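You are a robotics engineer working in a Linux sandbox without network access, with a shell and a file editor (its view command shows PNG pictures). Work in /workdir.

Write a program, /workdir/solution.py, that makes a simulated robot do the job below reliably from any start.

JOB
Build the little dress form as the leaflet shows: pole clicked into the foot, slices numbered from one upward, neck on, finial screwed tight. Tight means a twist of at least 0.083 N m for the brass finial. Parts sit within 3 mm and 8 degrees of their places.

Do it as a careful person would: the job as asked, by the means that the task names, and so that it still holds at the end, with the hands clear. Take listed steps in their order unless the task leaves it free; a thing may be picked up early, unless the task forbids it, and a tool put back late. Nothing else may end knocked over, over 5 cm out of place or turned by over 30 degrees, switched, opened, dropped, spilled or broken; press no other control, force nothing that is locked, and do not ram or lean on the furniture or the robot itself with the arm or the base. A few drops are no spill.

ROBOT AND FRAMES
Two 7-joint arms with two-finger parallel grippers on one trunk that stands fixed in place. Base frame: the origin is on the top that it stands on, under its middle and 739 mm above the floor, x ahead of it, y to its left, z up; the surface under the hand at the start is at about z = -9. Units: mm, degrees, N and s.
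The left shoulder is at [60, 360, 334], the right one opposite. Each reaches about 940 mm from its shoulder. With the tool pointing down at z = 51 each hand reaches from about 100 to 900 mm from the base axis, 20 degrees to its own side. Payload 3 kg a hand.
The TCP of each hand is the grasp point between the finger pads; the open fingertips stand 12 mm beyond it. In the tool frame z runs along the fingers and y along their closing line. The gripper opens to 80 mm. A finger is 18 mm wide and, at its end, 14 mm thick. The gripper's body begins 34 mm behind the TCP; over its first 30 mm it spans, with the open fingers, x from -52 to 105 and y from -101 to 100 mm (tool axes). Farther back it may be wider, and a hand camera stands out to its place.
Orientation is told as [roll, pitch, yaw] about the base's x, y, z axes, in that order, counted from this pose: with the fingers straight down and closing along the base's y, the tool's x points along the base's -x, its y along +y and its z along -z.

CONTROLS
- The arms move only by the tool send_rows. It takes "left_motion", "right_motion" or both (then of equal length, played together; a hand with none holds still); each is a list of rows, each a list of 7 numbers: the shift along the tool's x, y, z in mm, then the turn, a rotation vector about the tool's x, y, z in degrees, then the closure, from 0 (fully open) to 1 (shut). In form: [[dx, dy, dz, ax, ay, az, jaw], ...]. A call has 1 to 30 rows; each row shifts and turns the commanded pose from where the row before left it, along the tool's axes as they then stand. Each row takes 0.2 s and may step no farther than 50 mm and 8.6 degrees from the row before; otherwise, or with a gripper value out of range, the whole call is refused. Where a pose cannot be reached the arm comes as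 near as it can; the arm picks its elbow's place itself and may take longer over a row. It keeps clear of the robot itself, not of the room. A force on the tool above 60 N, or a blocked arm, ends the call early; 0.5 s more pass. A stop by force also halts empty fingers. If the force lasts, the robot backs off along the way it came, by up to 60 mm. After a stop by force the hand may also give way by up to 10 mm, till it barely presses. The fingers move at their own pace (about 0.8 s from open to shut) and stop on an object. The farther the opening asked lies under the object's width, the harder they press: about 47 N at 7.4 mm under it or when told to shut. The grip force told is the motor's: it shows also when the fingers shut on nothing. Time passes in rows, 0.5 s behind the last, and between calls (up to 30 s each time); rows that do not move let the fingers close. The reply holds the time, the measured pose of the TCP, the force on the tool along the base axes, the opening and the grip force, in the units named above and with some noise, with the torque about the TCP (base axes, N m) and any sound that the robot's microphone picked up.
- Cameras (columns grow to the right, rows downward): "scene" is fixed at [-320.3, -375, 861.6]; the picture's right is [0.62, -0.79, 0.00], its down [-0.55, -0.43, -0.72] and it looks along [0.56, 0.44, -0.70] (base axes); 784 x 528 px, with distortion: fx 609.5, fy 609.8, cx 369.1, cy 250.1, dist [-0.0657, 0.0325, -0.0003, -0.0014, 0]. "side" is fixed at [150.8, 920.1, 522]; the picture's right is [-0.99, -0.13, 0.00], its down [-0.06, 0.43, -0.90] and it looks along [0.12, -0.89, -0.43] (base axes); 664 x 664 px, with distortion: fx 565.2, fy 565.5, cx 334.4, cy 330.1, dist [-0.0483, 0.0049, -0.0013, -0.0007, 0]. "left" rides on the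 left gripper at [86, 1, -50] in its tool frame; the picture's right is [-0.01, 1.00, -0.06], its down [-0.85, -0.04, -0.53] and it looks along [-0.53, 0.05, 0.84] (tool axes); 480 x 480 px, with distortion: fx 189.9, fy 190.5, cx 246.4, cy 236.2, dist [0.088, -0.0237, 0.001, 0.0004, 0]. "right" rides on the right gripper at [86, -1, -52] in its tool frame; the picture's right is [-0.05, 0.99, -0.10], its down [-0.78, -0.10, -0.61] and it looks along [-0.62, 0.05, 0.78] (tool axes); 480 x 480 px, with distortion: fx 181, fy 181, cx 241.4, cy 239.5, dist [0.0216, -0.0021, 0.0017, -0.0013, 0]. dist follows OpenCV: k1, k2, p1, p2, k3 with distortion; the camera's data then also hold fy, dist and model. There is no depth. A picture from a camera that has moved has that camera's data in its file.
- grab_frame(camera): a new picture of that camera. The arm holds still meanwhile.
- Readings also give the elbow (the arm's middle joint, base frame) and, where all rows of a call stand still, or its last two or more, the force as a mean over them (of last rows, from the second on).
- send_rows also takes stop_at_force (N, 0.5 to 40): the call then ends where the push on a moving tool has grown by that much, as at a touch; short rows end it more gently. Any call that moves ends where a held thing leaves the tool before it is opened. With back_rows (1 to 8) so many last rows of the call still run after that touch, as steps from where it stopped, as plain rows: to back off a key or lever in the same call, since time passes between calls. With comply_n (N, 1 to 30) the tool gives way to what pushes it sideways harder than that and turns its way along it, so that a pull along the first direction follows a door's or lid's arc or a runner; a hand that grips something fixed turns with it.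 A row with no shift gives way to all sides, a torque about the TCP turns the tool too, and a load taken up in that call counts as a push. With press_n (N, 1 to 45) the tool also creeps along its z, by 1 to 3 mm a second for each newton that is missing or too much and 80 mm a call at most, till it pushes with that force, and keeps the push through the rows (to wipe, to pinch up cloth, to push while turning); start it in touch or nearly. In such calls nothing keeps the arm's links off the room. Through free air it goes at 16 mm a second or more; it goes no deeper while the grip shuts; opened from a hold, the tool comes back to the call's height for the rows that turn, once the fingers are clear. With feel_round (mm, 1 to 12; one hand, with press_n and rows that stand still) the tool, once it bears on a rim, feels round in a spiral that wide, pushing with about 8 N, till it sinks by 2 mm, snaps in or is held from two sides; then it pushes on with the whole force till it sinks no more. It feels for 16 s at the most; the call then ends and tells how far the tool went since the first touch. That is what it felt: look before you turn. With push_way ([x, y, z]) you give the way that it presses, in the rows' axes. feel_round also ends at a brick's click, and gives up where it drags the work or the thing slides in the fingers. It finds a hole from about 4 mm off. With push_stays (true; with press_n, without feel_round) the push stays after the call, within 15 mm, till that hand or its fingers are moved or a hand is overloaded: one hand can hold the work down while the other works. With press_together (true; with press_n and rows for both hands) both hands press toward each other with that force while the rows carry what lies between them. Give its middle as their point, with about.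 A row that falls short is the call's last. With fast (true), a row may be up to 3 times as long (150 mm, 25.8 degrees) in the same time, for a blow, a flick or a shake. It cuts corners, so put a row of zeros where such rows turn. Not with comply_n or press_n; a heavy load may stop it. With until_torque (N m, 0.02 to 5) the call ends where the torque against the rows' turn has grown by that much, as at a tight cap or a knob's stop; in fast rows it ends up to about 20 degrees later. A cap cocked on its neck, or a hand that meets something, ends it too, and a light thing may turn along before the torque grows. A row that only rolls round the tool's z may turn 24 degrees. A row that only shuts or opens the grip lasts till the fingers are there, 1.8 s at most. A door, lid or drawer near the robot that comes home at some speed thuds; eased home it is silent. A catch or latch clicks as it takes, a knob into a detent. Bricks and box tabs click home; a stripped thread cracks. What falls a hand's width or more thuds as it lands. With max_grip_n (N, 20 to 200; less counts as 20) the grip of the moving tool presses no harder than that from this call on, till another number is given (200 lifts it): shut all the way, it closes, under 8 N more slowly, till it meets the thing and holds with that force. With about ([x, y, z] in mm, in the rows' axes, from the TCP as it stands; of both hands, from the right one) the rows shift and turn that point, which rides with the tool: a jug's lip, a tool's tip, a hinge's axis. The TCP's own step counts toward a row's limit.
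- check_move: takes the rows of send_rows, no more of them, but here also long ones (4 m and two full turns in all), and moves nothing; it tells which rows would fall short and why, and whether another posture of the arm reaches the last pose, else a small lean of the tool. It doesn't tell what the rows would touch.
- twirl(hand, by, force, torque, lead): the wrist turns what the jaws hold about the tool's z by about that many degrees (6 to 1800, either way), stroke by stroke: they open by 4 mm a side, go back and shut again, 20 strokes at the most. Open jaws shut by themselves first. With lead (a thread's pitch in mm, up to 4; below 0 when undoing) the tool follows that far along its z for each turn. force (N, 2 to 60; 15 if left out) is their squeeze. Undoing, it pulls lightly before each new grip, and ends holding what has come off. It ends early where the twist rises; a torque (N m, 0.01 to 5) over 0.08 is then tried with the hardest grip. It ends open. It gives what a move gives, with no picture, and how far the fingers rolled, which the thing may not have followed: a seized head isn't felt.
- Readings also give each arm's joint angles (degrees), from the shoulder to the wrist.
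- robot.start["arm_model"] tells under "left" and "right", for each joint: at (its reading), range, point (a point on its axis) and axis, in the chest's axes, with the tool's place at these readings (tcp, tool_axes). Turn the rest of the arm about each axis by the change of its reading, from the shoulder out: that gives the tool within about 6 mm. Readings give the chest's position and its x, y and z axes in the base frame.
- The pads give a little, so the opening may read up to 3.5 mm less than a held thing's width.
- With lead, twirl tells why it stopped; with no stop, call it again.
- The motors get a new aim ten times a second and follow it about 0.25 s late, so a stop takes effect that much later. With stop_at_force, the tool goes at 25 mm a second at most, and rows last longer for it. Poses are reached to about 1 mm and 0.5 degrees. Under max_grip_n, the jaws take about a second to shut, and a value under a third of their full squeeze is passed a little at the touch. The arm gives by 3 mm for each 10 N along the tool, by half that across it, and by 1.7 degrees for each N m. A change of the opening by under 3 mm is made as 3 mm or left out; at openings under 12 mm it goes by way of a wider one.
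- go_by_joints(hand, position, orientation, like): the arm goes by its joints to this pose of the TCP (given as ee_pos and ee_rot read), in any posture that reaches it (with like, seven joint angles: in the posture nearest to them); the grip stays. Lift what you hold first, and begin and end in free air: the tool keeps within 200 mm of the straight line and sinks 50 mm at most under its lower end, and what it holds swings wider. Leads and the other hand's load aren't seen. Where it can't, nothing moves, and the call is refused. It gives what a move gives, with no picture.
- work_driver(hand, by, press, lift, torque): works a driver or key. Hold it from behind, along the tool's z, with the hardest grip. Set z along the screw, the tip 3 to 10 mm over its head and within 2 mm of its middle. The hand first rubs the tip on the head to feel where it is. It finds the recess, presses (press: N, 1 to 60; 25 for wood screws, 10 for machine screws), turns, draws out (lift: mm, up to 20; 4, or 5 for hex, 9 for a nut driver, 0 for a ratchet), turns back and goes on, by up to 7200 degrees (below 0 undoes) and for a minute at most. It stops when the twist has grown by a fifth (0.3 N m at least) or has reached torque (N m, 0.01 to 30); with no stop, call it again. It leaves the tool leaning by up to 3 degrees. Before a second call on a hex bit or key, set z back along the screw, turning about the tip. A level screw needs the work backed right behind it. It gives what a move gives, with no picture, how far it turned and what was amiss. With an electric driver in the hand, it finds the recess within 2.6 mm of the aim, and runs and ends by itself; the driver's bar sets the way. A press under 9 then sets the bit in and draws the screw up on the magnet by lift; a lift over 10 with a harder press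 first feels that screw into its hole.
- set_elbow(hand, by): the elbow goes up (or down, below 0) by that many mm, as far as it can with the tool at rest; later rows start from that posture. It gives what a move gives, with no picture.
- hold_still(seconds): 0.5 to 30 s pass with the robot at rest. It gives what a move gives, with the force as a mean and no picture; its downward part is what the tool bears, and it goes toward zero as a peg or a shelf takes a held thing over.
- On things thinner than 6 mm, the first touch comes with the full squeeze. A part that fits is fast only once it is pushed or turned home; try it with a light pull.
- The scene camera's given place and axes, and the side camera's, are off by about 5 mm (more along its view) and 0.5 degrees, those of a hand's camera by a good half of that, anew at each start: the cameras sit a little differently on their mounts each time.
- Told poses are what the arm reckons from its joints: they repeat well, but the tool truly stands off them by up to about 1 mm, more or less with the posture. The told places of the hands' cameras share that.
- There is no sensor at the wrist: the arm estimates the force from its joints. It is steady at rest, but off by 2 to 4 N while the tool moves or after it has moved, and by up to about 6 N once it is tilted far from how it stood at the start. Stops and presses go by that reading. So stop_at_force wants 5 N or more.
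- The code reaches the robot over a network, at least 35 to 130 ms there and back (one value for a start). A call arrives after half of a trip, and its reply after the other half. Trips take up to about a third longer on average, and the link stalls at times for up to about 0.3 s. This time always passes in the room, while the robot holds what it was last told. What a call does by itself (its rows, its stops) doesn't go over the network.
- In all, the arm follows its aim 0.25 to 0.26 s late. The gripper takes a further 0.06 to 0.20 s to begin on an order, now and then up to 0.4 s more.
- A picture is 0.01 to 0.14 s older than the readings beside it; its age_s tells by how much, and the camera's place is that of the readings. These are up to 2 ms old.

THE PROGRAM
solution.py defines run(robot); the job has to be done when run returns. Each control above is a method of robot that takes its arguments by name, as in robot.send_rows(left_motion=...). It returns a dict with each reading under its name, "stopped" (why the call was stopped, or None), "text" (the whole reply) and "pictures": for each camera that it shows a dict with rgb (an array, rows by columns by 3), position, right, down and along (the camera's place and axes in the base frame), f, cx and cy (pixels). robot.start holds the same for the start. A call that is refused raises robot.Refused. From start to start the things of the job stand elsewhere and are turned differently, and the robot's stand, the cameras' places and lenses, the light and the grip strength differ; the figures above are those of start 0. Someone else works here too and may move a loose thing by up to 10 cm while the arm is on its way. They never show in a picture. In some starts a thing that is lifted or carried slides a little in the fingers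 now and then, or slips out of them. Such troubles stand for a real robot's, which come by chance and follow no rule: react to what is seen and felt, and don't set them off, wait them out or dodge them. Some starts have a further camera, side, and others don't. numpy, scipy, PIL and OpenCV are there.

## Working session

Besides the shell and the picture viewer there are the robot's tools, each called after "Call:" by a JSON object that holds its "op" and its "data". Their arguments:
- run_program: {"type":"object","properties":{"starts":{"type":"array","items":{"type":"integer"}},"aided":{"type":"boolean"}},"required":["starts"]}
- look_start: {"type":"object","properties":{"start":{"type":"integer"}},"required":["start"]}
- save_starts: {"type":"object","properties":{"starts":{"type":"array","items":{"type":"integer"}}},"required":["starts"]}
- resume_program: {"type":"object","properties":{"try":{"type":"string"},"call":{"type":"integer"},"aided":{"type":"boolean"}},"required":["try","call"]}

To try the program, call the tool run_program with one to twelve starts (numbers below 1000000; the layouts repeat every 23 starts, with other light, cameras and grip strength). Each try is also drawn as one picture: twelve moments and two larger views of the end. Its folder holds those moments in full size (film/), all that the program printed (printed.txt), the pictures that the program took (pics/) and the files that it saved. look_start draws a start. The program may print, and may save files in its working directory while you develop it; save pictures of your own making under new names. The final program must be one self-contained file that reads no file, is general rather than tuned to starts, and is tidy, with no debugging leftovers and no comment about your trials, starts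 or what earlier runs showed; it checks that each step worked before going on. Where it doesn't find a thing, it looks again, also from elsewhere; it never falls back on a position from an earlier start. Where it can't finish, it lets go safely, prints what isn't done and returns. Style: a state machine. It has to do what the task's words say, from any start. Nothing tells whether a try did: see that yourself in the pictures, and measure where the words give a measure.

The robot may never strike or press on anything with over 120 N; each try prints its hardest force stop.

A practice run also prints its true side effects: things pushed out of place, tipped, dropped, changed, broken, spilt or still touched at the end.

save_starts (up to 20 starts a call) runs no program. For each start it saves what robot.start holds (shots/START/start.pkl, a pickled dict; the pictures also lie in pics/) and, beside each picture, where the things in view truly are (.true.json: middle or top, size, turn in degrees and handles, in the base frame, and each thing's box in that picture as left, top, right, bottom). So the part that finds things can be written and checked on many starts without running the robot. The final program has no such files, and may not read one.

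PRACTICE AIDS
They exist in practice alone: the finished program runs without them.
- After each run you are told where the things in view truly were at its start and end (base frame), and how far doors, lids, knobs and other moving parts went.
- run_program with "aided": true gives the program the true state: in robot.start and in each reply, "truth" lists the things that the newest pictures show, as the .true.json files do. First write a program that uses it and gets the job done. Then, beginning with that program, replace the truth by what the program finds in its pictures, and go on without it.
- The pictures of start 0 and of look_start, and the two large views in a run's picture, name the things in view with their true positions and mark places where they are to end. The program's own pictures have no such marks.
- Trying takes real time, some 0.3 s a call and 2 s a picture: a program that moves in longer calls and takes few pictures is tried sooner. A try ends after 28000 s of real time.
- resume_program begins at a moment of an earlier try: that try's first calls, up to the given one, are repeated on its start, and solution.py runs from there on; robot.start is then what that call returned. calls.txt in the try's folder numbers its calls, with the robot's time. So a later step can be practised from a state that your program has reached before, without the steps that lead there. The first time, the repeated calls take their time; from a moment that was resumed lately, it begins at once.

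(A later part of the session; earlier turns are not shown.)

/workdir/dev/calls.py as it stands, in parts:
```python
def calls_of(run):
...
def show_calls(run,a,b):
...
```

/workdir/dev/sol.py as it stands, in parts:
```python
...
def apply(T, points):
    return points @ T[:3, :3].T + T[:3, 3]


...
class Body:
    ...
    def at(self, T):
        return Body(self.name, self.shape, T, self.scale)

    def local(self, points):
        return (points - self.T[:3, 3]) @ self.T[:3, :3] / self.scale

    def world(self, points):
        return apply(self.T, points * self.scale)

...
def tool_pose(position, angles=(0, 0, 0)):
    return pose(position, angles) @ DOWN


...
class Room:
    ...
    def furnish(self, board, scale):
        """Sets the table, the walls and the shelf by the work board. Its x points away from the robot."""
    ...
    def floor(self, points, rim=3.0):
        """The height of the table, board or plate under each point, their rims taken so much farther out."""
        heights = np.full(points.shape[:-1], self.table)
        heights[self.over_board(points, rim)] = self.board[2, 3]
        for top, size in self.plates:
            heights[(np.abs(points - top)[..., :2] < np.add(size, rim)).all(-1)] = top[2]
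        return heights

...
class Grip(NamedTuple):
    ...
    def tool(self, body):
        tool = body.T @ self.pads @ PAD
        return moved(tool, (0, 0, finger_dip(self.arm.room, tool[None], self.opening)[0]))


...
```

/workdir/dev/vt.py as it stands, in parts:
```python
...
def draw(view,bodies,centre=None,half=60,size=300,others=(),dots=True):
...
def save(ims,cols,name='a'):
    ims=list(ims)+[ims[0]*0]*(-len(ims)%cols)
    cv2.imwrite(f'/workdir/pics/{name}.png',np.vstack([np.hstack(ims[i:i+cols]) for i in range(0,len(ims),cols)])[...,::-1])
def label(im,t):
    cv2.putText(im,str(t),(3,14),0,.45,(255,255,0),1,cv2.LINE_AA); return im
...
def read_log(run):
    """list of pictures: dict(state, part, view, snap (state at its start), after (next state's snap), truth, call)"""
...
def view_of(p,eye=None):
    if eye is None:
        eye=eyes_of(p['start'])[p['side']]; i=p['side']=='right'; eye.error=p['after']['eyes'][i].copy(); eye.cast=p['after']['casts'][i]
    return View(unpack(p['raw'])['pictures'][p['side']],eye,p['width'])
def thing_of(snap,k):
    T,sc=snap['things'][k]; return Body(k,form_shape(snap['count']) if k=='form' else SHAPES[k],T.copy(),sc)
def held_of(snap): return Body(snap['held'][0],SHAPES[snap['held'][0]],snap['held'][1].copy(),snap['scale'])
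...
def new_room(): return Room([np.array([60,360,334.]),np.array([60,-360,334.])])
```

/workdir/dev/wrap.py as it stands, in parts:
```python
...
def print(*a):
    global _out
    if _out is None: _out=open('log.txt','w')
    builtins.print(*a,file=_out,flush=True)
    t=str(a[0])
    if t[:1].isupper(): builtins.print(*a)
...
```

View /workdir/pics/a.png

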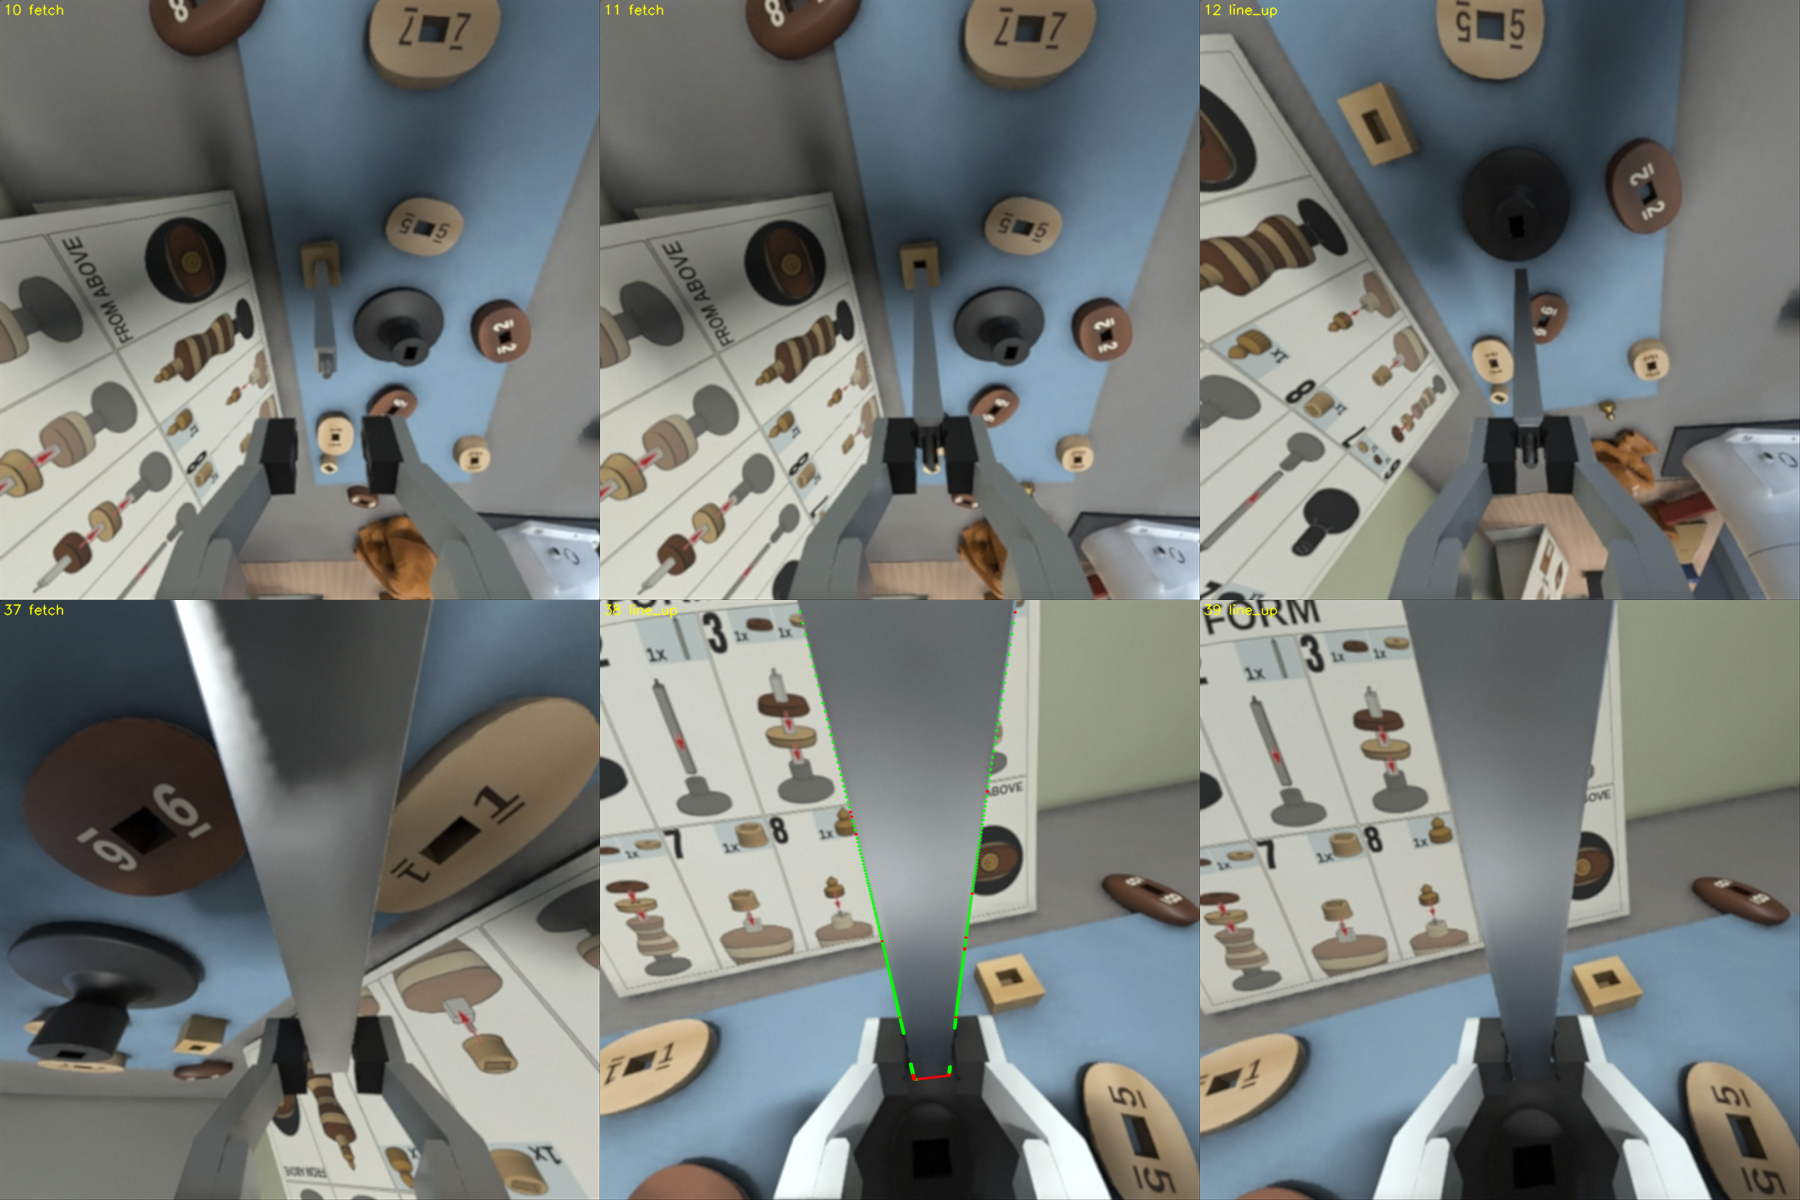

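```bash
cd /workdir && ./py <<'E'
show_calls('044_start1021',28,48)
print()
show_calls('044_start1014',28,62)
E
```

```text
28 fetch send_r r (3, [0.0, 0.0, 0.0, 0.0, 0.0, 0.0], 0.7) {'max_grip_n': 200} [340.3, -139.8, 249.9] [-0.2, 15.2, 179.8] F [-0.5, -1.1, 2.1] Tz 0.04 w 24.1   t 67.5
29 fetch go_by_ r   [475.8, -249.8, 208.4] [0.1, 0.2, 94.2] F [-0.5, -0.5, 1.2] Tz -0.09 w 24.1   t 70.3
30 fetch pic {'camera': 'right'}
31 fetch send_r r (2, [0.7, 0.3, 30.0, 0.0, 0.0, 1.0], 0.7)  [475.6, -250.8, 178.7] [0.2, 0.2, 93.4] F [-1.7, -0.2, 0.4] Tz 0.18 w 24.1   t 71.5
32 fetch send_r r (7, [-0.1, 0.0, 32.0, 0.0, -0.0, 0.0], 0.7) {'stop_at_force': 7} [475.6, -251.1, 146.2] [0.2, 0.2, 93.4] F [-1.6, -0.5, 0.9] Tz 0.29 w 24.1   t 73.6
33 fetch send_r r (3, [0.0, 0.0, 0.0, 0.0, 0.0, 0.0], 1.0) {'max_grip_n': 200} [475.6, -251.1, 146.3] [0.1, 0.2, 93.4] F [-1.9, -0.3, 1.0] Tz 0.29 w 11.2   t 75.2
34 fetch send_r r (4, [0.1, -0.0, -32.0, 0.0, -0.0, 0.0], 1.0)  [475.0, -250.3, 178.3] [0.2, 0.2, 93.4] F [0.0, -2.1, -2.0] Tz 0.06 w 10.1   t 76.6
35 fetch send_r r (2, [-0.0, 0.0, -30.0, 0.0, -0.0, 0.0], 1.0)  [475.2, -250.7, 208.3] [0.2, 0.2, 93.4] F [-0.8, -1.6, -0.9] Tz -0.08 w 10.1   t 77.7
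36 fetch pic {'camera': 'right'}
37 line_up go_by_ r   [435.2, -175.4, 258.2] [0.2, 0.2, 93.4] F [0.3, -0.3, -0.5] Tz 0.03 w 10.1   t 80.5
38 line_up go_by_ r   [385.7, -142.4, 216.9] [0.9, -5.8, 83.9] F [-1.9, -0.7, -0.5] Tz 0.08 w 10.1   t 81.5
39 line_up pic {'camera': 'right'}
40 line_up send_r r (2, [28.3, -0.0, -7.0, 0.2, 5.5, 0.4], 1.0)  [382.9, -171.7, 221.5] [0.4, -0.1, 83.6] F [-2.0, 0.0, -1.0] Tz -0.13 w 10.1   t 84.2
41 lower send_r r (1, [0.0, -0.1, 8.0, -0.0, 0.0, -0.0], 1.0)  [384.0, -171.3, 218.9] [0.4, -0.1, 83.5] F [-2.4, -1.1, 11.3] Tz -0.09 w 10.1   t 85.1
42 lower send_r r (1, [-0.0, 0.0, -3.0, -0.0, 0.0, -0.0], 1.0)  [383.5, -170.9, 219.0] [0.2, 0.0, 83.5] F [-1.1, -0.8, 4.9] Tz -0.09 w 10.1   t 85.9
43 lower send_r r (1, [0.0, -0.0, 3.0, -0.0, 0.0, -0.0], 1.0)  [383.7, -170.7, 219.0] [0.3, 0.1, 83.5] F [-1.6, -1.4, 11.6] Tz -0.03 w 10.1   t 86.7
44 lower send_r r (1, [-0.0, 0.0, -3.0, -0.0, 0.0, -0.0], 1.0)  [383.2, -171.3, 219.0] [0.2, -0.2, 83.6] F [-0.7, 0.5, 4.0] Tz -0.13 w 10.1   t 87.6
45 lower send_r r (1, [0.0, -0.0, 3.0, -0.0, -0.0, -0.0], 1.0)  [384.1, -171.0, 218.9] [0.5, -0.1, 83.6] F [-3.9, -0.6, 13.2] Tz -0.1 w 10.1   t 88.4
46 lower send_r r (9, [0.1, -0.2, 26.4, -0.0, -0.0, -0.0], 1.0) {'stop_at_force': 7} [383.3, -170.7, 218.8] [0.3, -0.1, 83.6] F [-0.8, -1.2, -0.5] Tz 0.01 w 10.1 stopped in row 3 (right hand):  t 89.6
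47 recover hold_s r  {'seconds': 1} [383.3, -170.7, 218.8] [0.4, -0.1, 83.6] F [-0.8, -1.4, -1.0] Tz 0.01 w 10.1   t 91.2
48 recover send_r r (3, [-0.1, 0.2, -45.0, -0.0, -0.0, 0.0], 1.0)  [383.1, -171.2, 263.8] [0.4, -0.2, 83.5] F [-1.7, 0.0, -1.6] Tz 0.11 w 10.1   t 92.4

28 fetch go_by_ r   [422.8, -166.9, 206.9] [0.0, 0.1, -87.8] F [-0.3, -1.0, -2.0] Tz 0.37 w 23.9   t 73.7
29 fetch pic {'camera': 'right'}
30 fetch send_r r (2, [-0.3, 0.6, 29.9, 0.1, 0.2, 0.3], 0.7)  [422.9, -168.1, 177.5] [-0.1, 0.1, -88.3] F [1.8, -0.5, -0.5] Tz 0.43 w 23.9   t 74.8
31 fetch send_r r (7, [-0.0, 0.0, 32.0, 0.0, 0.0, -0.0], 0.7) {'stop_at_force': 7} [423.1, -167.5, 144.8] [-0.1, 0.1, -88.3] F [-1.4, -0.8, -2.6] Tz 0.33 w 23.9   t 76.8
32 fetch send_r r (3, [0.0, 0.0, 0.0, 0.0, 0.0, 0.0], 1.0) {'max_grip_n': 200} [423.1, -167.5, 145.0] [-0.1, 0.1, -88.3] F [-1.3, -0.8, -2.2] Tz 0.34 w 11.0   t 78.3
33 fetch send_r r (4, [0.0, -0.0, -32.0, 0.0, 0.0, -0.0], 1.0)  [423.1, -167.9, 177.3] [-0.1, 0.1, -88.3] F [-0.7, -1.0, -2.7] Tz 0.23 w 11.0   t 79.7
34 fetch send_r r (2, [0.0, -0.0, -30.0, 0.0, 0.0, -0.0], 1.0)  [423.0, -167.8, 207.5] [-0.1, 0.1, -88.3] F [-1.0, 0.4, -1.3] Tz 0.05 w 11.0   t 80.7
35 fetch pic {'camera': 'right'}
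36 line_up go_by_ r   [429.1, -51.6, 208.1] [0.3, 0.1, -0.8] F [-0.1, -2.3, -3.2] Tz 0.21 w 11.0   t 83.4
37 line_up pic {'camera': 'right'}
38 line_up send_r r (2, [32.8, -1.1, 1.9, 0.1, 0.3, 0.2], 1.0)  [396.4, -52.4, 205.9] [0.0, 0.4, -0.9] F [0.2, -1.6, -2.1] Tz 0.3 w 11.0   t 84.5
39 lower send_r r (1, [-0.1, -0.0, 8.0, -0.0, -0.0, 0.0], 1.0)  [395.9, -53.1, 197.9] [0.0, 0.5, -0.9] F [0.4, -1.0, -1.5] Tz 0.31 w 11.0   t 85.3
40 lower send_r r (1, [0.0, 0.0, -3.0, -0.0, 0.0, -0.0], 1.0)  [396.5, -52.7, 201.7] [0.1, 0.4, -0.9] F [-0.3, -1.3, -2.5] Tz 0.35 w 11.0   t 86.1
41 lower send_r r (1, [-0.0, -0.0, 3.0, -0.0, 0.0, 0.0], 1.0)  [396.3, -52.6, 198.2] [0.0, 0.5, -0.9] F [0.1, -2.3, -0.8] Tz 0.39 w 11.0   t 86.8
42 lower send_r r (9, [-0.2, -0.0, 26.3, -0.0, 0.0, 0.0], 1.0) {'stop_at_force': 7} [396.2, -51.6, 174.7] [0.0, 0.3, -0.9] F [-0.3, -0.7, -0.8] Tz 0.28 w 11.0 stopped in row 9 (right hand): snap t 89.4
43 click send_r r (1, [-0.0, 0.0, 0.0, -0.0, 0.0, 0.0], 1.0)  [396.5, -52.1, 174.9] [0.1, 0.4, -0.9] F [-1.7, 0.9, -0.2] Tz 0.32 w 11.0   t 90.2
44 inspect send_r r (3, [0.0, 0.0, 0.0, 0.0, 0.0, 0.0], 0.69) {'max_grip_n': 200} [396.5, -52.1, 174.8] [0.1, 0.4, -0.9] F [-0.4, -1.1, -1.0] Tz 0.32 w 25.1   t 91.6
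45 inspect send_r r (3, [0.3, 0.0, -58.5, 0.0, 0.0, 0.0], 0.69)  [396.2, -52.7, 233.3] [0.2, 0.4, -0.9] F [-1.2, -1.6, -0.5] Tz 0.07 w 25.1   t 92.8
46 inspect pic {'camera': 'right'}
47 recover hold_s r  {'seconds': 1} [396.2, -52.7, 233.4] [0.1, 0.4, -0.9] F [-1.2, -1.5, -0.2] Tz 0.07 w 25.1   t 94.4
48 recover send_r r (2, [0.2, 0.0, -40.0, 0.0, 0.0, 0.0], 0.69)  [395.6, -52.7, 273.6] [0.2, 0.4, -0.9] F [-0.7, 0.2, 0.4] Tz 0.23 w 25.1   t 95.4
49 recover send_r r (3, [0.0, 0.0, 0.0, 0.0, 0.0, 0.0], 0.12) {'max_grip_n': 200} [395.7, -52.7, 273.3] [0.2, 0.4, -0.9] F [-0.9, 0.4, 0.6] Tz 0.22 w 69.5   t 97.0
50 survey send_r r (3, [0.0, 0.0, 0.0, 0.0, 0.0, 0.0], 0.0) {'max_grip_n': 200} [395.7, -52.7, 273.4] [0.2, 0.4, -0.9] F [-0.7, 0.4, 0.4] Tz 0.23 w 79.4   t 98.3
51 survey go_by_ r   [401.4, -345.6, 243.0] [-0.1, -1.9, -57.0] F [-0.8, -0.5, 0.6] Tz 0.36 w 79.4   t 100.0
52 survey pic {'camera': 'right'}
53 survey go_by_ r   [372.1, -49.6, 241.4] [-0.2, 22.3, -1.5] F [0.1, -2.1, 1.6] Tz 0.04 w 79.4   t 101.9
54 survey pic {'camera': 'right'}
55 survey go_by_ r   [363.2, -328.9, 236.4] [0.0, -23.6, 93.8] F [-2.4, 0.2, -0.9] Tz 0.27 w 79.4   t 106.4
56 survey pic {'camera': 'right'}
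57 survey go_by_ r   [350.3, -16.4, 235.0] [0.1, 34.9, 70.8] F [1.4, -3.4, -1.2] Tz 0.01 w 79.4   t 109.8
58 survey pic {'camera': 'right'}
59 survey go_by_ r   [386.0, -162.9, 251.1] [-0.2, 11.6, 161.1] F [-0.4, 0.1, 0.1] Tz 0.14 w 79.4   t 113.1
60 survey pic {'camera': 'right'}
61 survey go_by_ r   [479.6, -349.9, 450.2] [0.3, -0.1, 0.1] F [-2.7, -0.4, -2.0] Tz 0.12 w 79.4   t 116.8
62 survey send_r l (3, [0.0, 0.0, 0.0, 0.0, 0.0, 0.0], 0.0) {'max_grip_n': 200} [480.2, 349.8, 449.7] [0.0, 0.0, 0.0] F [-0.4, -1.0, -0.5] Tz 0.15 w 80.2   t 117.9
```

```bash
cd /workdir && ./py <<'E'
import glob
ims=[]
for d in sorted(glob.glob('runs/04[4]_*'))+sorted(glob.glob('runs/038_*'))[:5]:
    P=[p for p in read_log(d[5:]) if p['part']=='pole' and p['state']=='line_up']
    p=P[0]; v=view_of(p); h=held_of(p['after'])
    ims.append(label(draw(v,[h.at(v.tool@h.T)],apply(v.tool,np.array([0,0,35.])),110,450,dots=True),f"{d[5:]} {hs(h)[:3]}"))
save(ims,4)
E
```

```text
(no output)
```

View /workdir/pics/a.png

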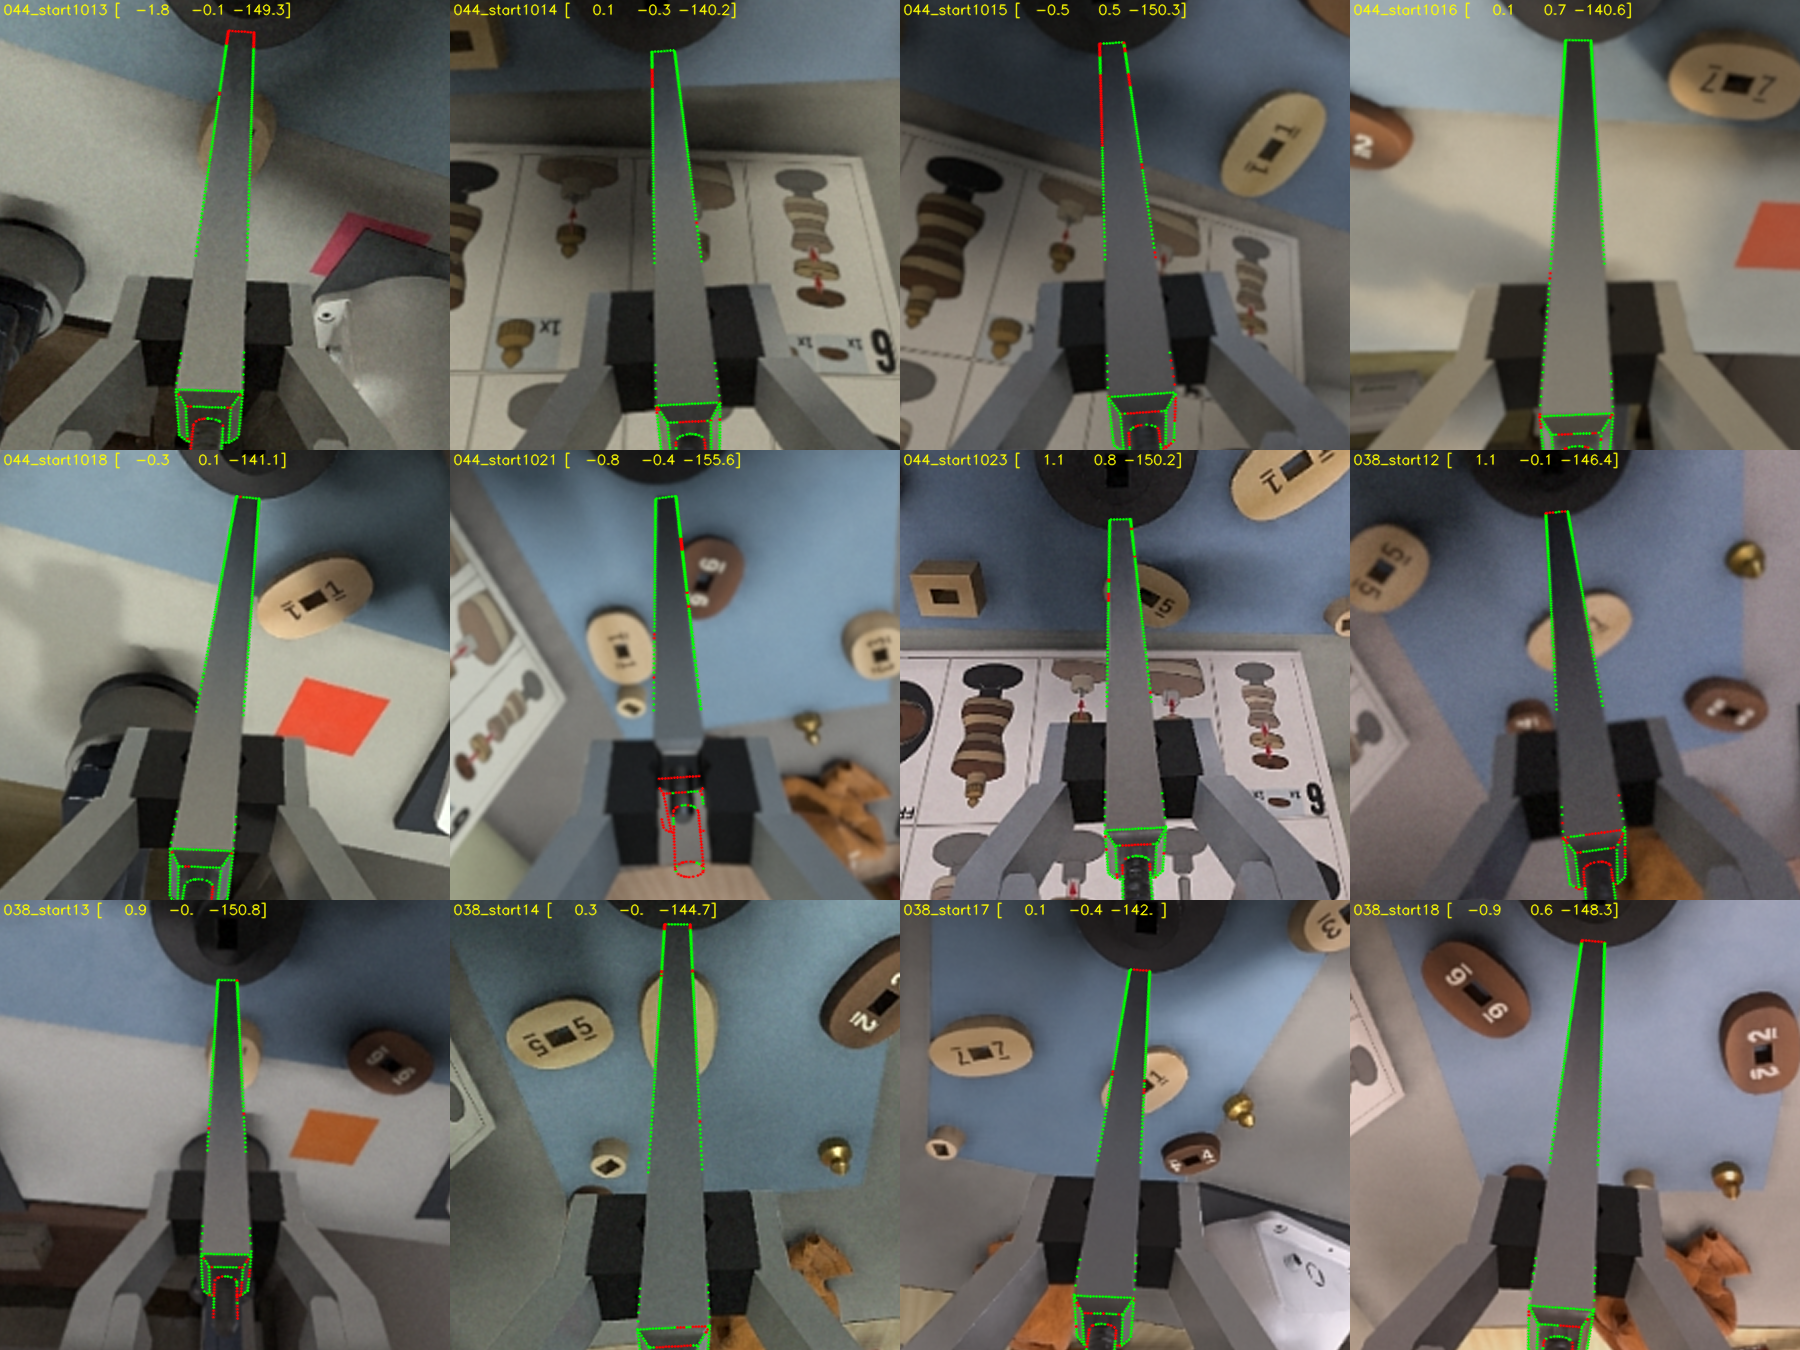

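```bash
cd /workdir && cat > solution.py <<'E'
import numpy as np
def run(robot):
    s=robot.start
    print(s['text'][:900])
    r=robot.grab_frame(camera='right'); robot.grab_frame(camera='scene')
E
python3 - <<'E'
import cv2,numpy as np
ims=[cv2.resize(cv2.imread(f'/workdir/runs/043_start1018/pics/{n}_right.png'),(600,600)) for n in (236,243,247,256,259,266)]
cv2.imwrite('/workdir/pics/a.png',np.vstack([np.hstack(ims[:3]),np.hstack(ims[3:])]))
E
```

```text
(no output)
```

Call:
{"op": "resume_program", "data": {"try": "043_start1018", "call": 207}}

```text
start 1018: the program ran to its end; ended at 309 s after 2 calls; force stops 1, the hardest at 138 N; side effects: form slice8 is still touched; picture: runs/045_start1018/film.png
truly, at the start (base frame, mm): iron foot middle [285.0, -44.0, 24.0], turned 6.0 degrees; number one slice middle [168.0, -106.0, 4.0], turned 135.0 degrees; number two slice middle [183.0, 235.0, 3.0], turned 114.0 degrees; number three slice middle [180.0, -271.0, 4.0], turned -145.0 degrees; number four slice middle [441.0, 144.0, 4.0], turned 68.0 degrees; number five slice middle [426.0, 287.0, 4.0], turned -80.0 degrees; number six slice middle [328.0, 190.0, 4.0], turned -165.0 degrees; number seven slice middle [306.0, -177.0, 4.0], turned -150.0 degrees; number eight slice middle [392.0, -282.0, 4.0], turned -172.0 degrees; wooden neck middle [237.0, 116.0, 5.0], turned 178.0 degrees; flat pole middle [373.0, -117.0, 84.0], turned 82.0 degrees; brass finial middle [234.0, 314.0, 11.0], turned 73.0 degrees; leaflet middle [561.0, -38.0, 124.0], turned -98.0 degrees; blue work board middle [299.0, -3.0, 5.0], turned -98.0 degrees; orange t-shirt middle [338.0, 518.0, 21.0], its own corners (two of the hem, then the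 upper outer ends) [[346.0, 482.0, -2.0], [353.0, 509.0, -8.0], [430.0, 564.0, -8.0], [233.0, 504.0, -8.0]], the middle of its top edge [326.0, 564.0, -7.0], 21% lying open
truly, at the end (base frame, mm): iron foot middle [285.0, -44.0, 24.0], turned 6.0 degrees; number one slice middle [285.0, -44.0, 58.0], turned -175.0 degrees; number two slice middle [285.0, -44.0, 73.0], turned 6.0 degrees; number three slice middle [285.0, -44.0, 88.0], turned -175.0 degrees; number four slice middle [285.0, -44.0, 103.0], turned 5.0 degrees; number five slice middle [285.0, -44.0, 118.0], turned -174.0 degrees; number six slice middle [285.0, -44.0, 133.0], turned -174.0 degrees; number seven slice middle [285.0, -44.0, 148.0], turned -173.0 degrees; number eight slice middle [397.0, -280.0, 4.0], turned -172.0 degrees; wooden neck middle [237.0, 116.0, 5.0], turned 178.0 degrees; flat pole middle [285.0, -44.0, 114.0], turned -174.0 degrees; brass finial middle [234.0, 314.0, 11.0], turned 73.0 degrees; leaflet middle [561.0, -38.0, 124.0], turned -98.0 degrees; blue work board middle [299.0, -3.0, 5.0], turned -98.0 degrees
clock: 309.0
left_ee_pos: [480.1, 350.1, 450.0]
left_ee_rot: [0.0, 0.1, 0.1]
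left_wrist_force: [1.5, -1.1, -0.6]
left_mean force: [1.39, -1.78, -0.64]
left_wrist_torque: [0.1, 0.11, -0.01]
left_width: 66.7
left_finger_force: 0.0
left_joint angles: [1.5, -25.2, -0.2, 127.1, -0.1, 78.3, 1.5]
left_elbow: [0.1, 362.0, 655.0]
right_ee_pos: [422.4, -277.9, 22.6]
right_ee_rot: [-13.4, 25.9, -88.2]
right_wrist_force: [1.6, -0.5, 0.1]
right_mean force: [1.4, -3.27, 3.69]
right_wrist_torque: [0.17, 0.42, -0.04]
right_width: 24.9
right_finger_force: 0.0
right_joint angles: [3.7, 20.7, 3.0, 146.9, 48.1, 34.9, 46.5]
right_elbow: [248.1, -343.1, 601.1]
right joints allow a turn about the tool's z of: [80.0, -330.0]
chest position: [0.1, -0.1, 334.0]
chest axes: [[1.0, 0.0, 0.0001], [0.0, 1.0, 0.0], [-0.0001, 0.0, 1.0]]
stops so far: 1, the hardest at 138 N
stopped in row 1 (right hand): the force on t
```

View /workdir/pics/a.png

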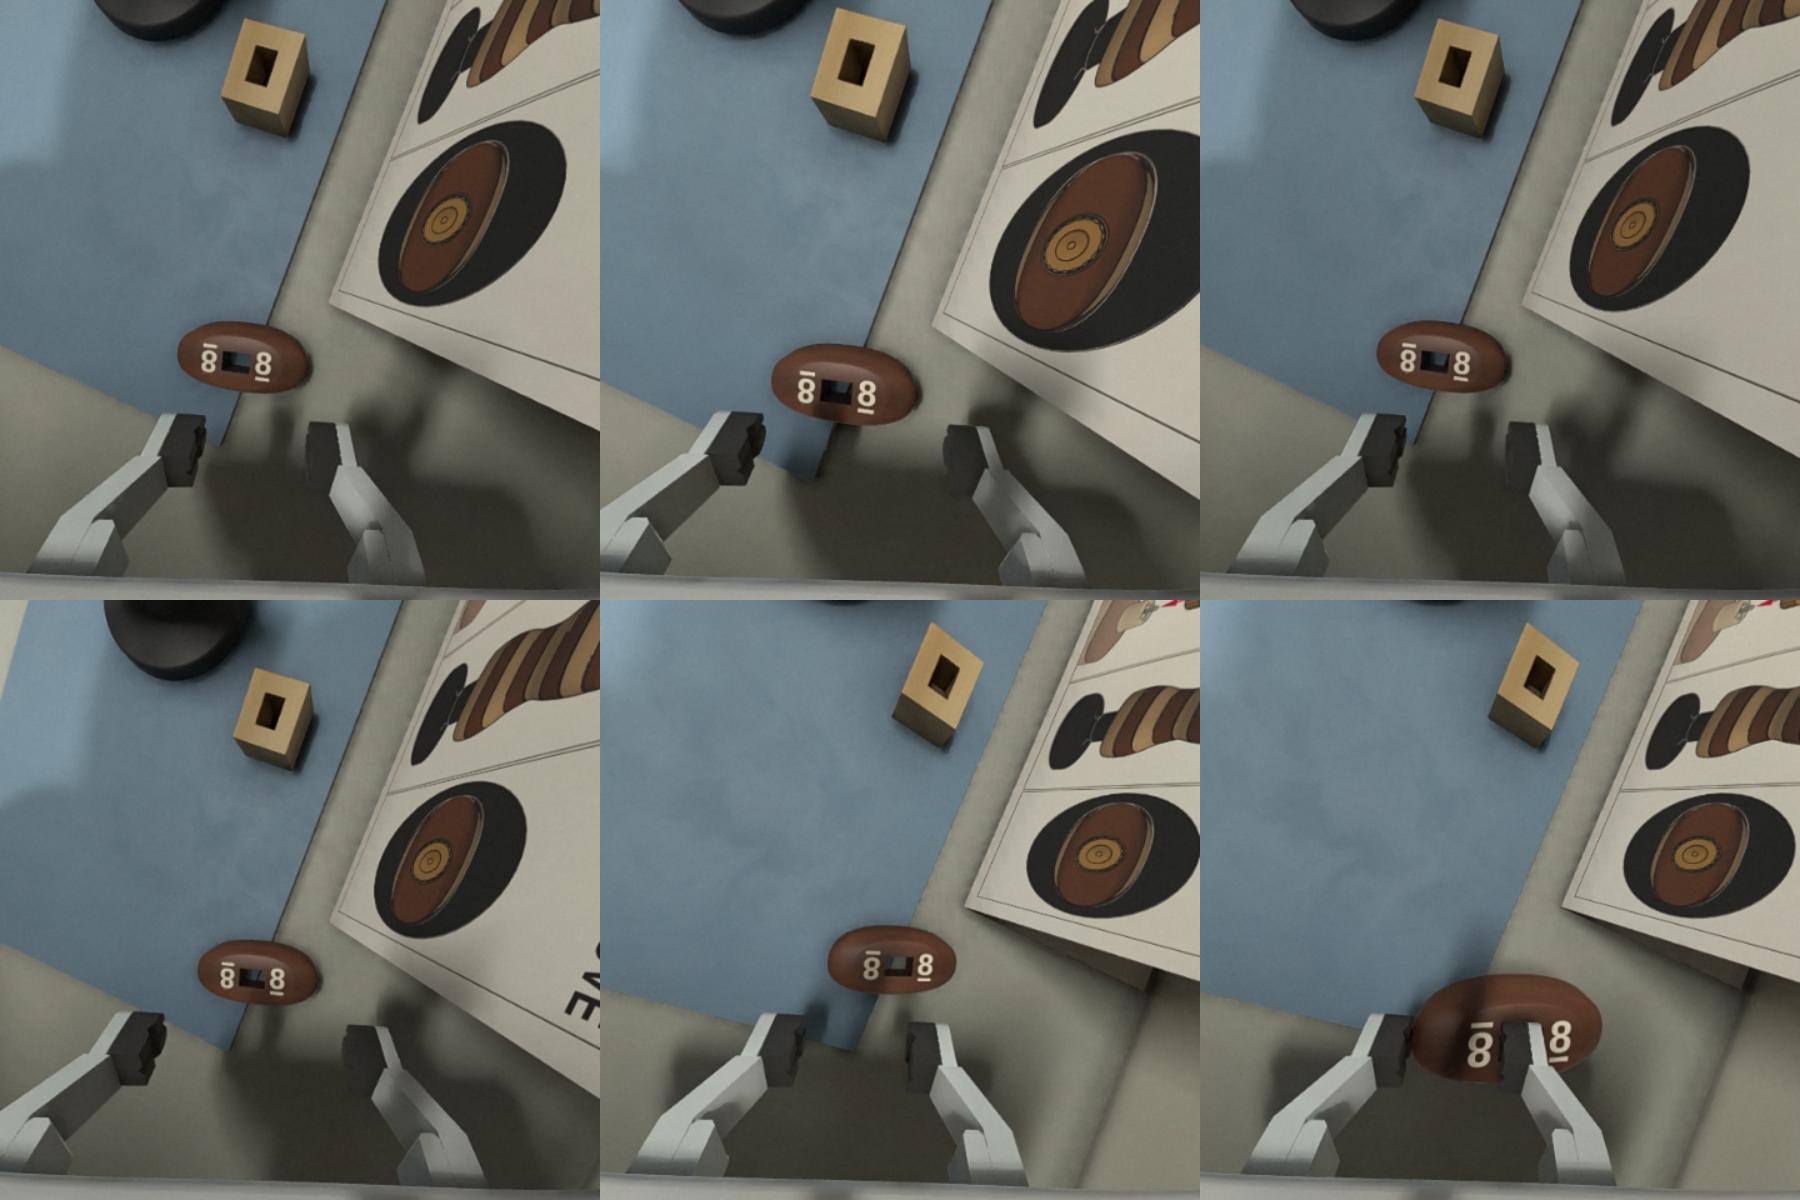

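```bash
cd /workdir && ls -d runs/*/log.pkl | sed 's/runs.//; s/_start/ /; s/.log.pkl//' | awk '{a[$1]=a[$1]" "$2} END {for (k in a) print k":"a[k]}' | sort; cat > dev/eights.py <<'E'
import glob
for d in sorted(glob.glob('runs/0*_start*/log.pkl')):
    run=d.split('/')[1]
    if int(run[:3])<int(sys.argv[1]): continue
    try: C=calls_of(run)
    except Exception as e: continue
    out=[]
    for i in range(1,len(C)):
        name,kw,r,st=C[i]
        if st[1].get('count')!=8 or isinstance(r,str): continue
        if st[0]=='fetch' and name=='send_rows' and 'stop_at_force' in kw and i+3<len(C):
            s=[k for k in kw if k.endswith('_motion')][0][:-7]
            T=tool_pose(r[s+'_ee_pos'],r[s+'_ee_rot']); b=thing_of(st[1],8); H=inv(T)@b.T
            room=new_room(); room.furnish(st[1]['board'],st[1]['scale'])
            wall=abs(H[1,0])>.85
            loc=b.local(T[:3,3]); end=b.world(np.array([np.sign(loc[0])*38,0,0]))
            ws=[C[j][2].get(s+'_width') for j in range(i,i+4) if not isinstance(C[j][2],str) and C[j][3] is st]
            out.append(f"\n     {i} {'WALL' if wall else 'side'} tilt {np.degrees(np.arccos(b.T[2,2])):.0f} loc {loc.round(0)} gap {end[2]-room.floor(end[None],0)[0]:.0f} {'touch' if r['stopped'] else ''} Fz {r[s+'_wrist_force'][2]}>{C[i+1][2].get(s+'_wrist_force',[0,0,0])[2]} w {ws}")
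        if r.get('stopped') and 'left the tool' in r['stopped']: out.append(f'LOST({st[0]})')
    print(run,'%.2f'%C[-1][3][1].get('scale',0),''.join(out).lstrip())
E
./py 33 < dev/eights.py
```

```text
019: 0 2
020: 0
021: 1 2 4 5
022: 5
023: 4
024: 4
025: 4
026: 2
027: 2
028: 2
029: 2
030: 19 2 4 5
031: 4
032: 10 11 4 7 8 9
033: 9
034: 9
035: 0 3 6 8
036: 15 16 24 41
037: 0 15 6 8
038: 12 13 14 17 18 20
039: 0 15 6 8
040: 1 16 2 21 22 3
041: 13
042: 50 55
044: 1013 1014 1015 1016 1018 1021 1023
033_start9 0.00 
034_start9 1.00 
035_start0 1.00 
035_start3 1.06 
035_start6 0.92 
035_start8 0.99 
036_start15 1.00 
036_start16 1.00 
036_start24 1.00 
036_start41 1.00 
037_start0 1.00 
037_start15 1.03 
037_start6 1.00 518 WALL tilt 0 loc [29. -0. 22.] gap 7  Fz 2.1>2.3 w [39.8, 33.3, 33.3, 33.3]
     537 side tilt 0 loc [-19.   1.   9.] gap 7  Fz 0.4>0.4 w [60.3, 44.2, 44.2, 44.2]
037_start8 0.99 
038_start12 1.03 177 side tilt 0 loc [15.  1.  9.] gap 7  Fz -0.3>-0.3 w [68.3, 46.2, 46.2, 46.2]
038_start13 1.07 186 WALL tilt 0 loc [-28.  -1.  21.] gap 8  Fz 1.1>1.4 w [41.7, 35.4, 35.4, 35.4]
     204 side tilt 0 loc [18. -0.  7.] gap 8  Fz 1.3>1.4 w [63.6, 46.8, 46.8, 46.8]
038_start14 1.02 189 WALL tilt 0 loc [29.  1. 21.] gap 7  Fz 1.8>2.1 w [40.5, 34.3, 34.3, 34.3]
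     205 side tilt 0 loc [21.  0.  9.] gap 7  Fz 2.0>1.8 w [60.3, 44.2, 37.4]LOST(fetch)
     218 side tilt 0 loc [15. -1.  8.] gap 8  Fz -1.3>-1.0 w [61.4, 46.0, 46.0, 46.0]
038_start17 1.01 188 WALL tilt 0 loc [-29.   0.  21.] gap 1  Fz 1.3>1.7 w [39.7, 33.8, 33.8, 33.8]
     204 side tilt 0 loc [18.  0.  9.] gap 7  Fz 0.4>0.9 w [59.7, 44.3, 44.3, 44.3]
038_start18 1.05 214 WALL tilt 0 loc [29.  0. 21.] gap 1  Fz -1.1>-1.0 w [41.5, 35.5, 35.5, 35.5]
     232 side tilt 0 loc [21. -0.  8.] gap 7  Fz 0.5>0.3 w [64.0, 46.0, 46.0, 46.0]
038_start20 1.01 213 WALL tilt 0 loc [29. -0. 21.] gap 1  Fz 0.5>0.0 w [39.8, 33.9, 33.9, 33.9]
     229 side tilt 0 loc [-19.  -0.   9.] gap 7  Fz 1.9>2.1 w [59.8, 44.6, 44.6, 44.6]
039_start0 1.00 
039_start15 1.03 
039_start6 1.00 
039_start8 0.99 
040_start1 1.06 255 WALL tilt 0 loc [-29.   1.  21.] gap 3  Fz 0.5>13.1 w [41.4, 27.4]
     267 WALL tilt 0 loc [29.  1. 21.] gap 2  Fz -0.3>-0.5 w [41.4, 35.5, 35.5, 35.5]LOST(set_down)
     282 side tilt 0 loc [16.  0.  8.] gap 7  Fz 0.6>0.8 w [63.6, 46.6, 46.6, 46.6]
     320 WALL tilt 0 loc [28. -0. 21.] gap 2  Fz -0.1>0.1 w [42.2, 35.5, 35.5, 35.5]
     340 side tilt 0 loc [-12.   0.   8.] gap 8  Fz 1.6>1.6 w [63.6, 47.4, 47.4, 47.4]
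040_start16 1.00 276 WALL tilt 6 loc [30.  0. 22.] gap 1  Fz 0.4>2.8 w [39.4, 33.1, 33.1, 33.1]
     292 side tilt 0 loc [-13.   0.   9.] gap 7 touch Fz 0.8>-0.6 w [60.5, 44.9, 44.9, 44.9]
     330 WALL tilt 0 loc [-27.  -0.  22.] gap 1  Fz -0.3>-1.0 w [39.8, 33.5, 33.5, 33.5]
     346 side tilt 0 loc [-18.   0.   9.] gap 7  Fz 2.0>2.7 w [60.5, 44.5, 44.5, 44.5]
040_start2 0.99 196 side tilt 4 loc [ 8.  1. 12.] gap -0  Fz 1.0>2.6 w [60.1, 44.9, 44.5, 44.5]
     234 WALL tilt 0 loc [-28.   0.  21.] gap 7  Fz -0.2>0.1 w [39.6, 33.4, 33.4, 33.4]
     252 side tilt 0 loc [-21.   0.   9.] gap 6  Fz 1.4>1.4 w [59.8, 43.0, 43.0, 43.0]
040_start21 1.06 252 side tilt 0 loc [21. -0.  8.] gap 7  Fz -0.4>0.1 w [64.5, 45.9, 45.9, 45.9]
     290 WALL tilt 0 loc [29.  1. 21.] gap 7  Fz 1.1>1.4 w [42.0, 35.7, 35.7, 35.7]
     330 side tilt 0 loc [22.  1.  8.] gap 8  Fz 0.5>0.4 w [63.6, 45.3, 45.3, 45.3]
040_start22 1.02 192 WALL tilt 0 loc [29.  1. 21.] gap 2  Fz 1.1>1.2 w [40.5, 34.3, 34.3, 34.3]
     208 side tilt 1 loc [18.  0.  9.] gap 6  Fz 2.3>2.4 w [60.3, 45.5, 45.5, 45.5]
     245 WALL tilt 0 loc [29. -1. 21.] gap 2  Fz 0.0>1.3 w [40.0, 34.5, 34.5, 34.5]
     263 side tilt 0 loc [18.  1.  9.] gap 7  Fz 1.0>1.1 w [59.6, 45.1, 45.1, 45.1]
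040_start3 1.06 207 WALL tilt 0 loc [27. -0. 21.] gap 8  Fz 0.7>3.0 w [42.2, 27.7]
     217 WALL tilt 0 loc [28. -0. 21.] gap 7  Fz 1.9>1.8 w [42.2, 36.1, 36.1, 36.1]
     233 side tilt 0 loc [18. -0.  8.] gap 7  Fz 0.9>0.9 w [63.8, 47.1, 47.1, 47.1]
     270 side tilt 5 loc [ 2. -0.  9.] gap 4  Fz 3.4>3.5 w [63.8, 48.3, 48.3, 48.3]
041_start13 1.07 
042_start50 0.99 309 side tilt 8 loc [ 4. -0. 11.] gap 4  Fz -1.6>-0.9 w [60.0, 44.7, 44.7, 44.7]
     353 side tilt 10 loc [ 8. -1.  8.] gap 190  Fz 3.2>3.2 w [60.0, 45.0, 45.0, 45.0]
042_start55 1.00 352 side tilt 5 loc [ 1. -0.  9.] gap 2  Fz 0.2>0.2 w [63.6, 45.4, 45.4, 45.4]
     396 side tilt 8 loc [-9. -1.  9.] gap 193  Fz -0.4>0.0 w [59.9, 45.4, 45.4, 45.4]
044_start1013 1.06 198 WALL tilt 0 loc [28.  0. 21.] gap 1  Fz 2.3>2.1 w [41.3, 35.7, 35.7, 26.2]LOST(fetch)
     210 WALL tilt 0 loc [-27.   1.  21.] gap 1 touch Fz 2.2>4.1 w [41.3, 35.3, 26.2]LOST(fetch)
     221 WALL tilt 0 loc [28.  0. 20.] gap 1  Fz 1.3>2.9 w [41.6, 35.3, 35.3, 35.3]LOST(set_down)
     260 side tilt 0 loc [3. 0. 8.] gap 7  Fz 0.1>-0.2 w [63.7, 47.9, 47.9, 47.9]
044_start1014 0.99 238 side tilt 5 loc [ 5. -0.  9.] gap 3  Fz 0.2>0.6 w [60.0, 44.5, 44.5, 44.5]
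044_start1015 1.06 184 WALL tilt 0 loc [-28.   0.  21.] gap 1  Fz 1.8>1.2 w [41.9, 36.0, 36.0, 36.0]
     200 side tilt 0 loc [21.  1.  8.] gap 7  Fz -0.6>-0.9 w [63.8, 46.2, 46.2, 46.2]
044_start1016 0.99 183 side tilt 7 loc [ 5.  0. 11.] gap 4  Fz 1.0>1.1 w [60.2, 44.8, 44.8, 44.8]
044_start1018 1.00 225 WALL tilt 0 loc [29. -0. 21.] gap 6  Fz -3.1>-2.8 w [40.3, 33.6, 33.6, 33.6]
     244 side tilt 0 loc [-18.   0.   8.] gap 7  Fz 1.4>1.6 w [59.7, 44.4, 44.4, 44.4]LOST(line_up)
     281 WALL tilt 0 loc [-28.   0.  21.] gap 7  Fz -2.5>-2.3 w [39.7, 33.6, 33.6, 33.6]
     299 side tilt 0 loc [-21.   1.   9.] gap 6  Fz 2.4>2.6 w [59.7, 44.1, 44.1, 44.1]
044_start1021 1.00 
044_start1023 1.06 187 WALL tilt 0 loc [28.  1. 21.] gap 1  Fz 0.2>1.8 w [42.1, 35.9, 35.9, 35.9]
     203 side tilt 0 loc [16. -0.  8.] gap 7  Fz -0.4>-0.3 w [63.7, 47.6, 47.6, 47.6]
```

```bash
cd /workdir && cat > dev/probe_head.py <<'E'
import numpy as np
from scipy.spatial.transform import Rotation
class P:
    def __init__(s,robot,side):
        s.r=robot; s.side=side; s.last=robot.start; s.jaw=1-robot.start[side+'_width']/80; s.show('start')
    def show(s,t):
        r=s.last; k=s.side+'_'; print(t,r[k+'ee_pos'],r[k+'wrist_force'],'w',r[k+'width'],r[k+'finger_force'],(r.get('stopped') or '')[:90])
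    def move(s,v,n=1,**kw):
        R=Rotation.from_euler('xyz',s.last[s.side+'_ee_rot'],degrees=True).as_matrix()@np.diag([-1,1,-1.])
        d=R.T@np.array(v,float)/n
        s.last=s.r.send_rows(**{s.side+'_motion':[[*map(float,d),0,0,0,s.jaw]]*n},**kw); s.show(f'move {v}')
    def jaws(s,w,f=200):
        s.jaw=1-w/80; s.last=s.r.send_rows(**{s.side+'_motion':[[0]*6+[s.jaw]]*3},max_grip_n=f); s.show(f'jaws {w} {f}')
    def pic(s): s.r.grab_frame(camera=s.side)
E
cat dev/probe_head.py - > solution.py <<'E'
def run(robot):
    p=P(robot,'right'); p.pic()
    p.jaws(26,20); p.pic()
    p.jaws(26,200); p.pic()
    p.move([0,0,20],2); p.pic()
E
```

```text
(no output)
```

Call:
{"op": "resume_program", "data": {"try": "043_start1018", "call": 206}}

```text
start 1018: the program ran to its end; ended at 312 s after 7 calls; force stops 0; side effects: form slice8 is still touched; picture: runs/046_start1018/film.png
truly, at the start (base frame, mm): iron foot middle [285.0, -44.0, 24.0], turned 6.0 degrees; number one slice middle [168.0, -106.0, 4.0], turned 135.0 degrees; number two slice middle [183.0, 235.0, 3.0], turned 114.0 degrees; number three slice middle [180.0, -271.0, 4.0], turned -145.0 degrees; number four slice middle [441.0, 144.0, 4.0], turned 68.0 degrees; number five slice middle [426.0, 287.0, 4.0], turned -80.0 degrees; number six slice middle [328.0, 190.0, 4.0], turned -165.0 degrees; number seven slice middle [306.0, -177.0, 4.0], turned -150.0 degrees; number eight slice middle [392.0, -282.0, 4.0], turned -172.0 degrees; wooden neck middle [237.0, 116.0, 5.0], turned 178.0 degrees; flat pole middle [373.0, -117.0, 84.0], turned 82.0 degrees; brass finial middle [234.0, 314.0, 11.0], turned 73.0 degrees; leaflet middle [561.0, -38.0, 124.0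], turned -98.0 degrees; blue work board middle [299.0, -3.0, 5.0], turned -98.0 degrees; orange t-shirt middle [338.0, 518.0, 21.0], its own corners (two of the hem, then the upper outer ends) [[346.0, 482.0, -2.0], [353.0, 509.0, -8.0], [430.0, 564.0, -8.0], [233.0, 504.0, -8.0]], the middle of its top edge [326.0, 564.0, -7.0], 21% lying open
truly, at the end (base frame, mm): iron foot middle [285.0, -44.0, 24.0], turned 6.0 degrees; number one slice middle [285.0, -44.0, 58.0], turned -175.0 degrees; number two slice middle [285.0, -44.0, 73.0], turned 6.0 degrees; number three slice middle [285.0, -44.0, 88.0], turned -175.0 degrees; number four slice middle [285.0, -44.0, 103.0], turned 5.0 degrees; number five slice middle [285.0, -44.0, 118.0], turned -174.0 degrees; number six slice middle [285.0, -44.0, 133.0], turned -174.0 degrees; number seven slice middle [285.0, -44.0, 148.0], turned -173.0 degrees; number eight slice middle [391.0, -281.0, 24.0], turned -173.0 degrees; wooden neck middle [237.0, 116.0, 5.0], turned 178.0 degrees; flat pole middle [285.0, -44.0, 114.0], turned -174.0 degrees; brass finial middle [234.0, 314.0, 11.0], turned 73.0 degrees; leaflet middle [561.0, -38.0, 124.0], turned -98.0 degrees; blue work board middle [299.0, -3.0, 5.0], turned -98.0 degrees
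start [420.4, -277.1, 18.7] [1.5, -2.7, -2.7] w 39.4 0.0 
jaws 26 20 [420.2, -277.1, 18.6] [1.8, -2.4, -2.5] w 33.9 17.7 
jaws 26 200 [420.2, -276.9, 18.7] [2.0, -2.0, -2.4] w 33.3 34.6 
move [0, 0, 20] [419.8, -277.2, 38.3] [1.0, -2.2, -1.5] w 33.3 34.6
```

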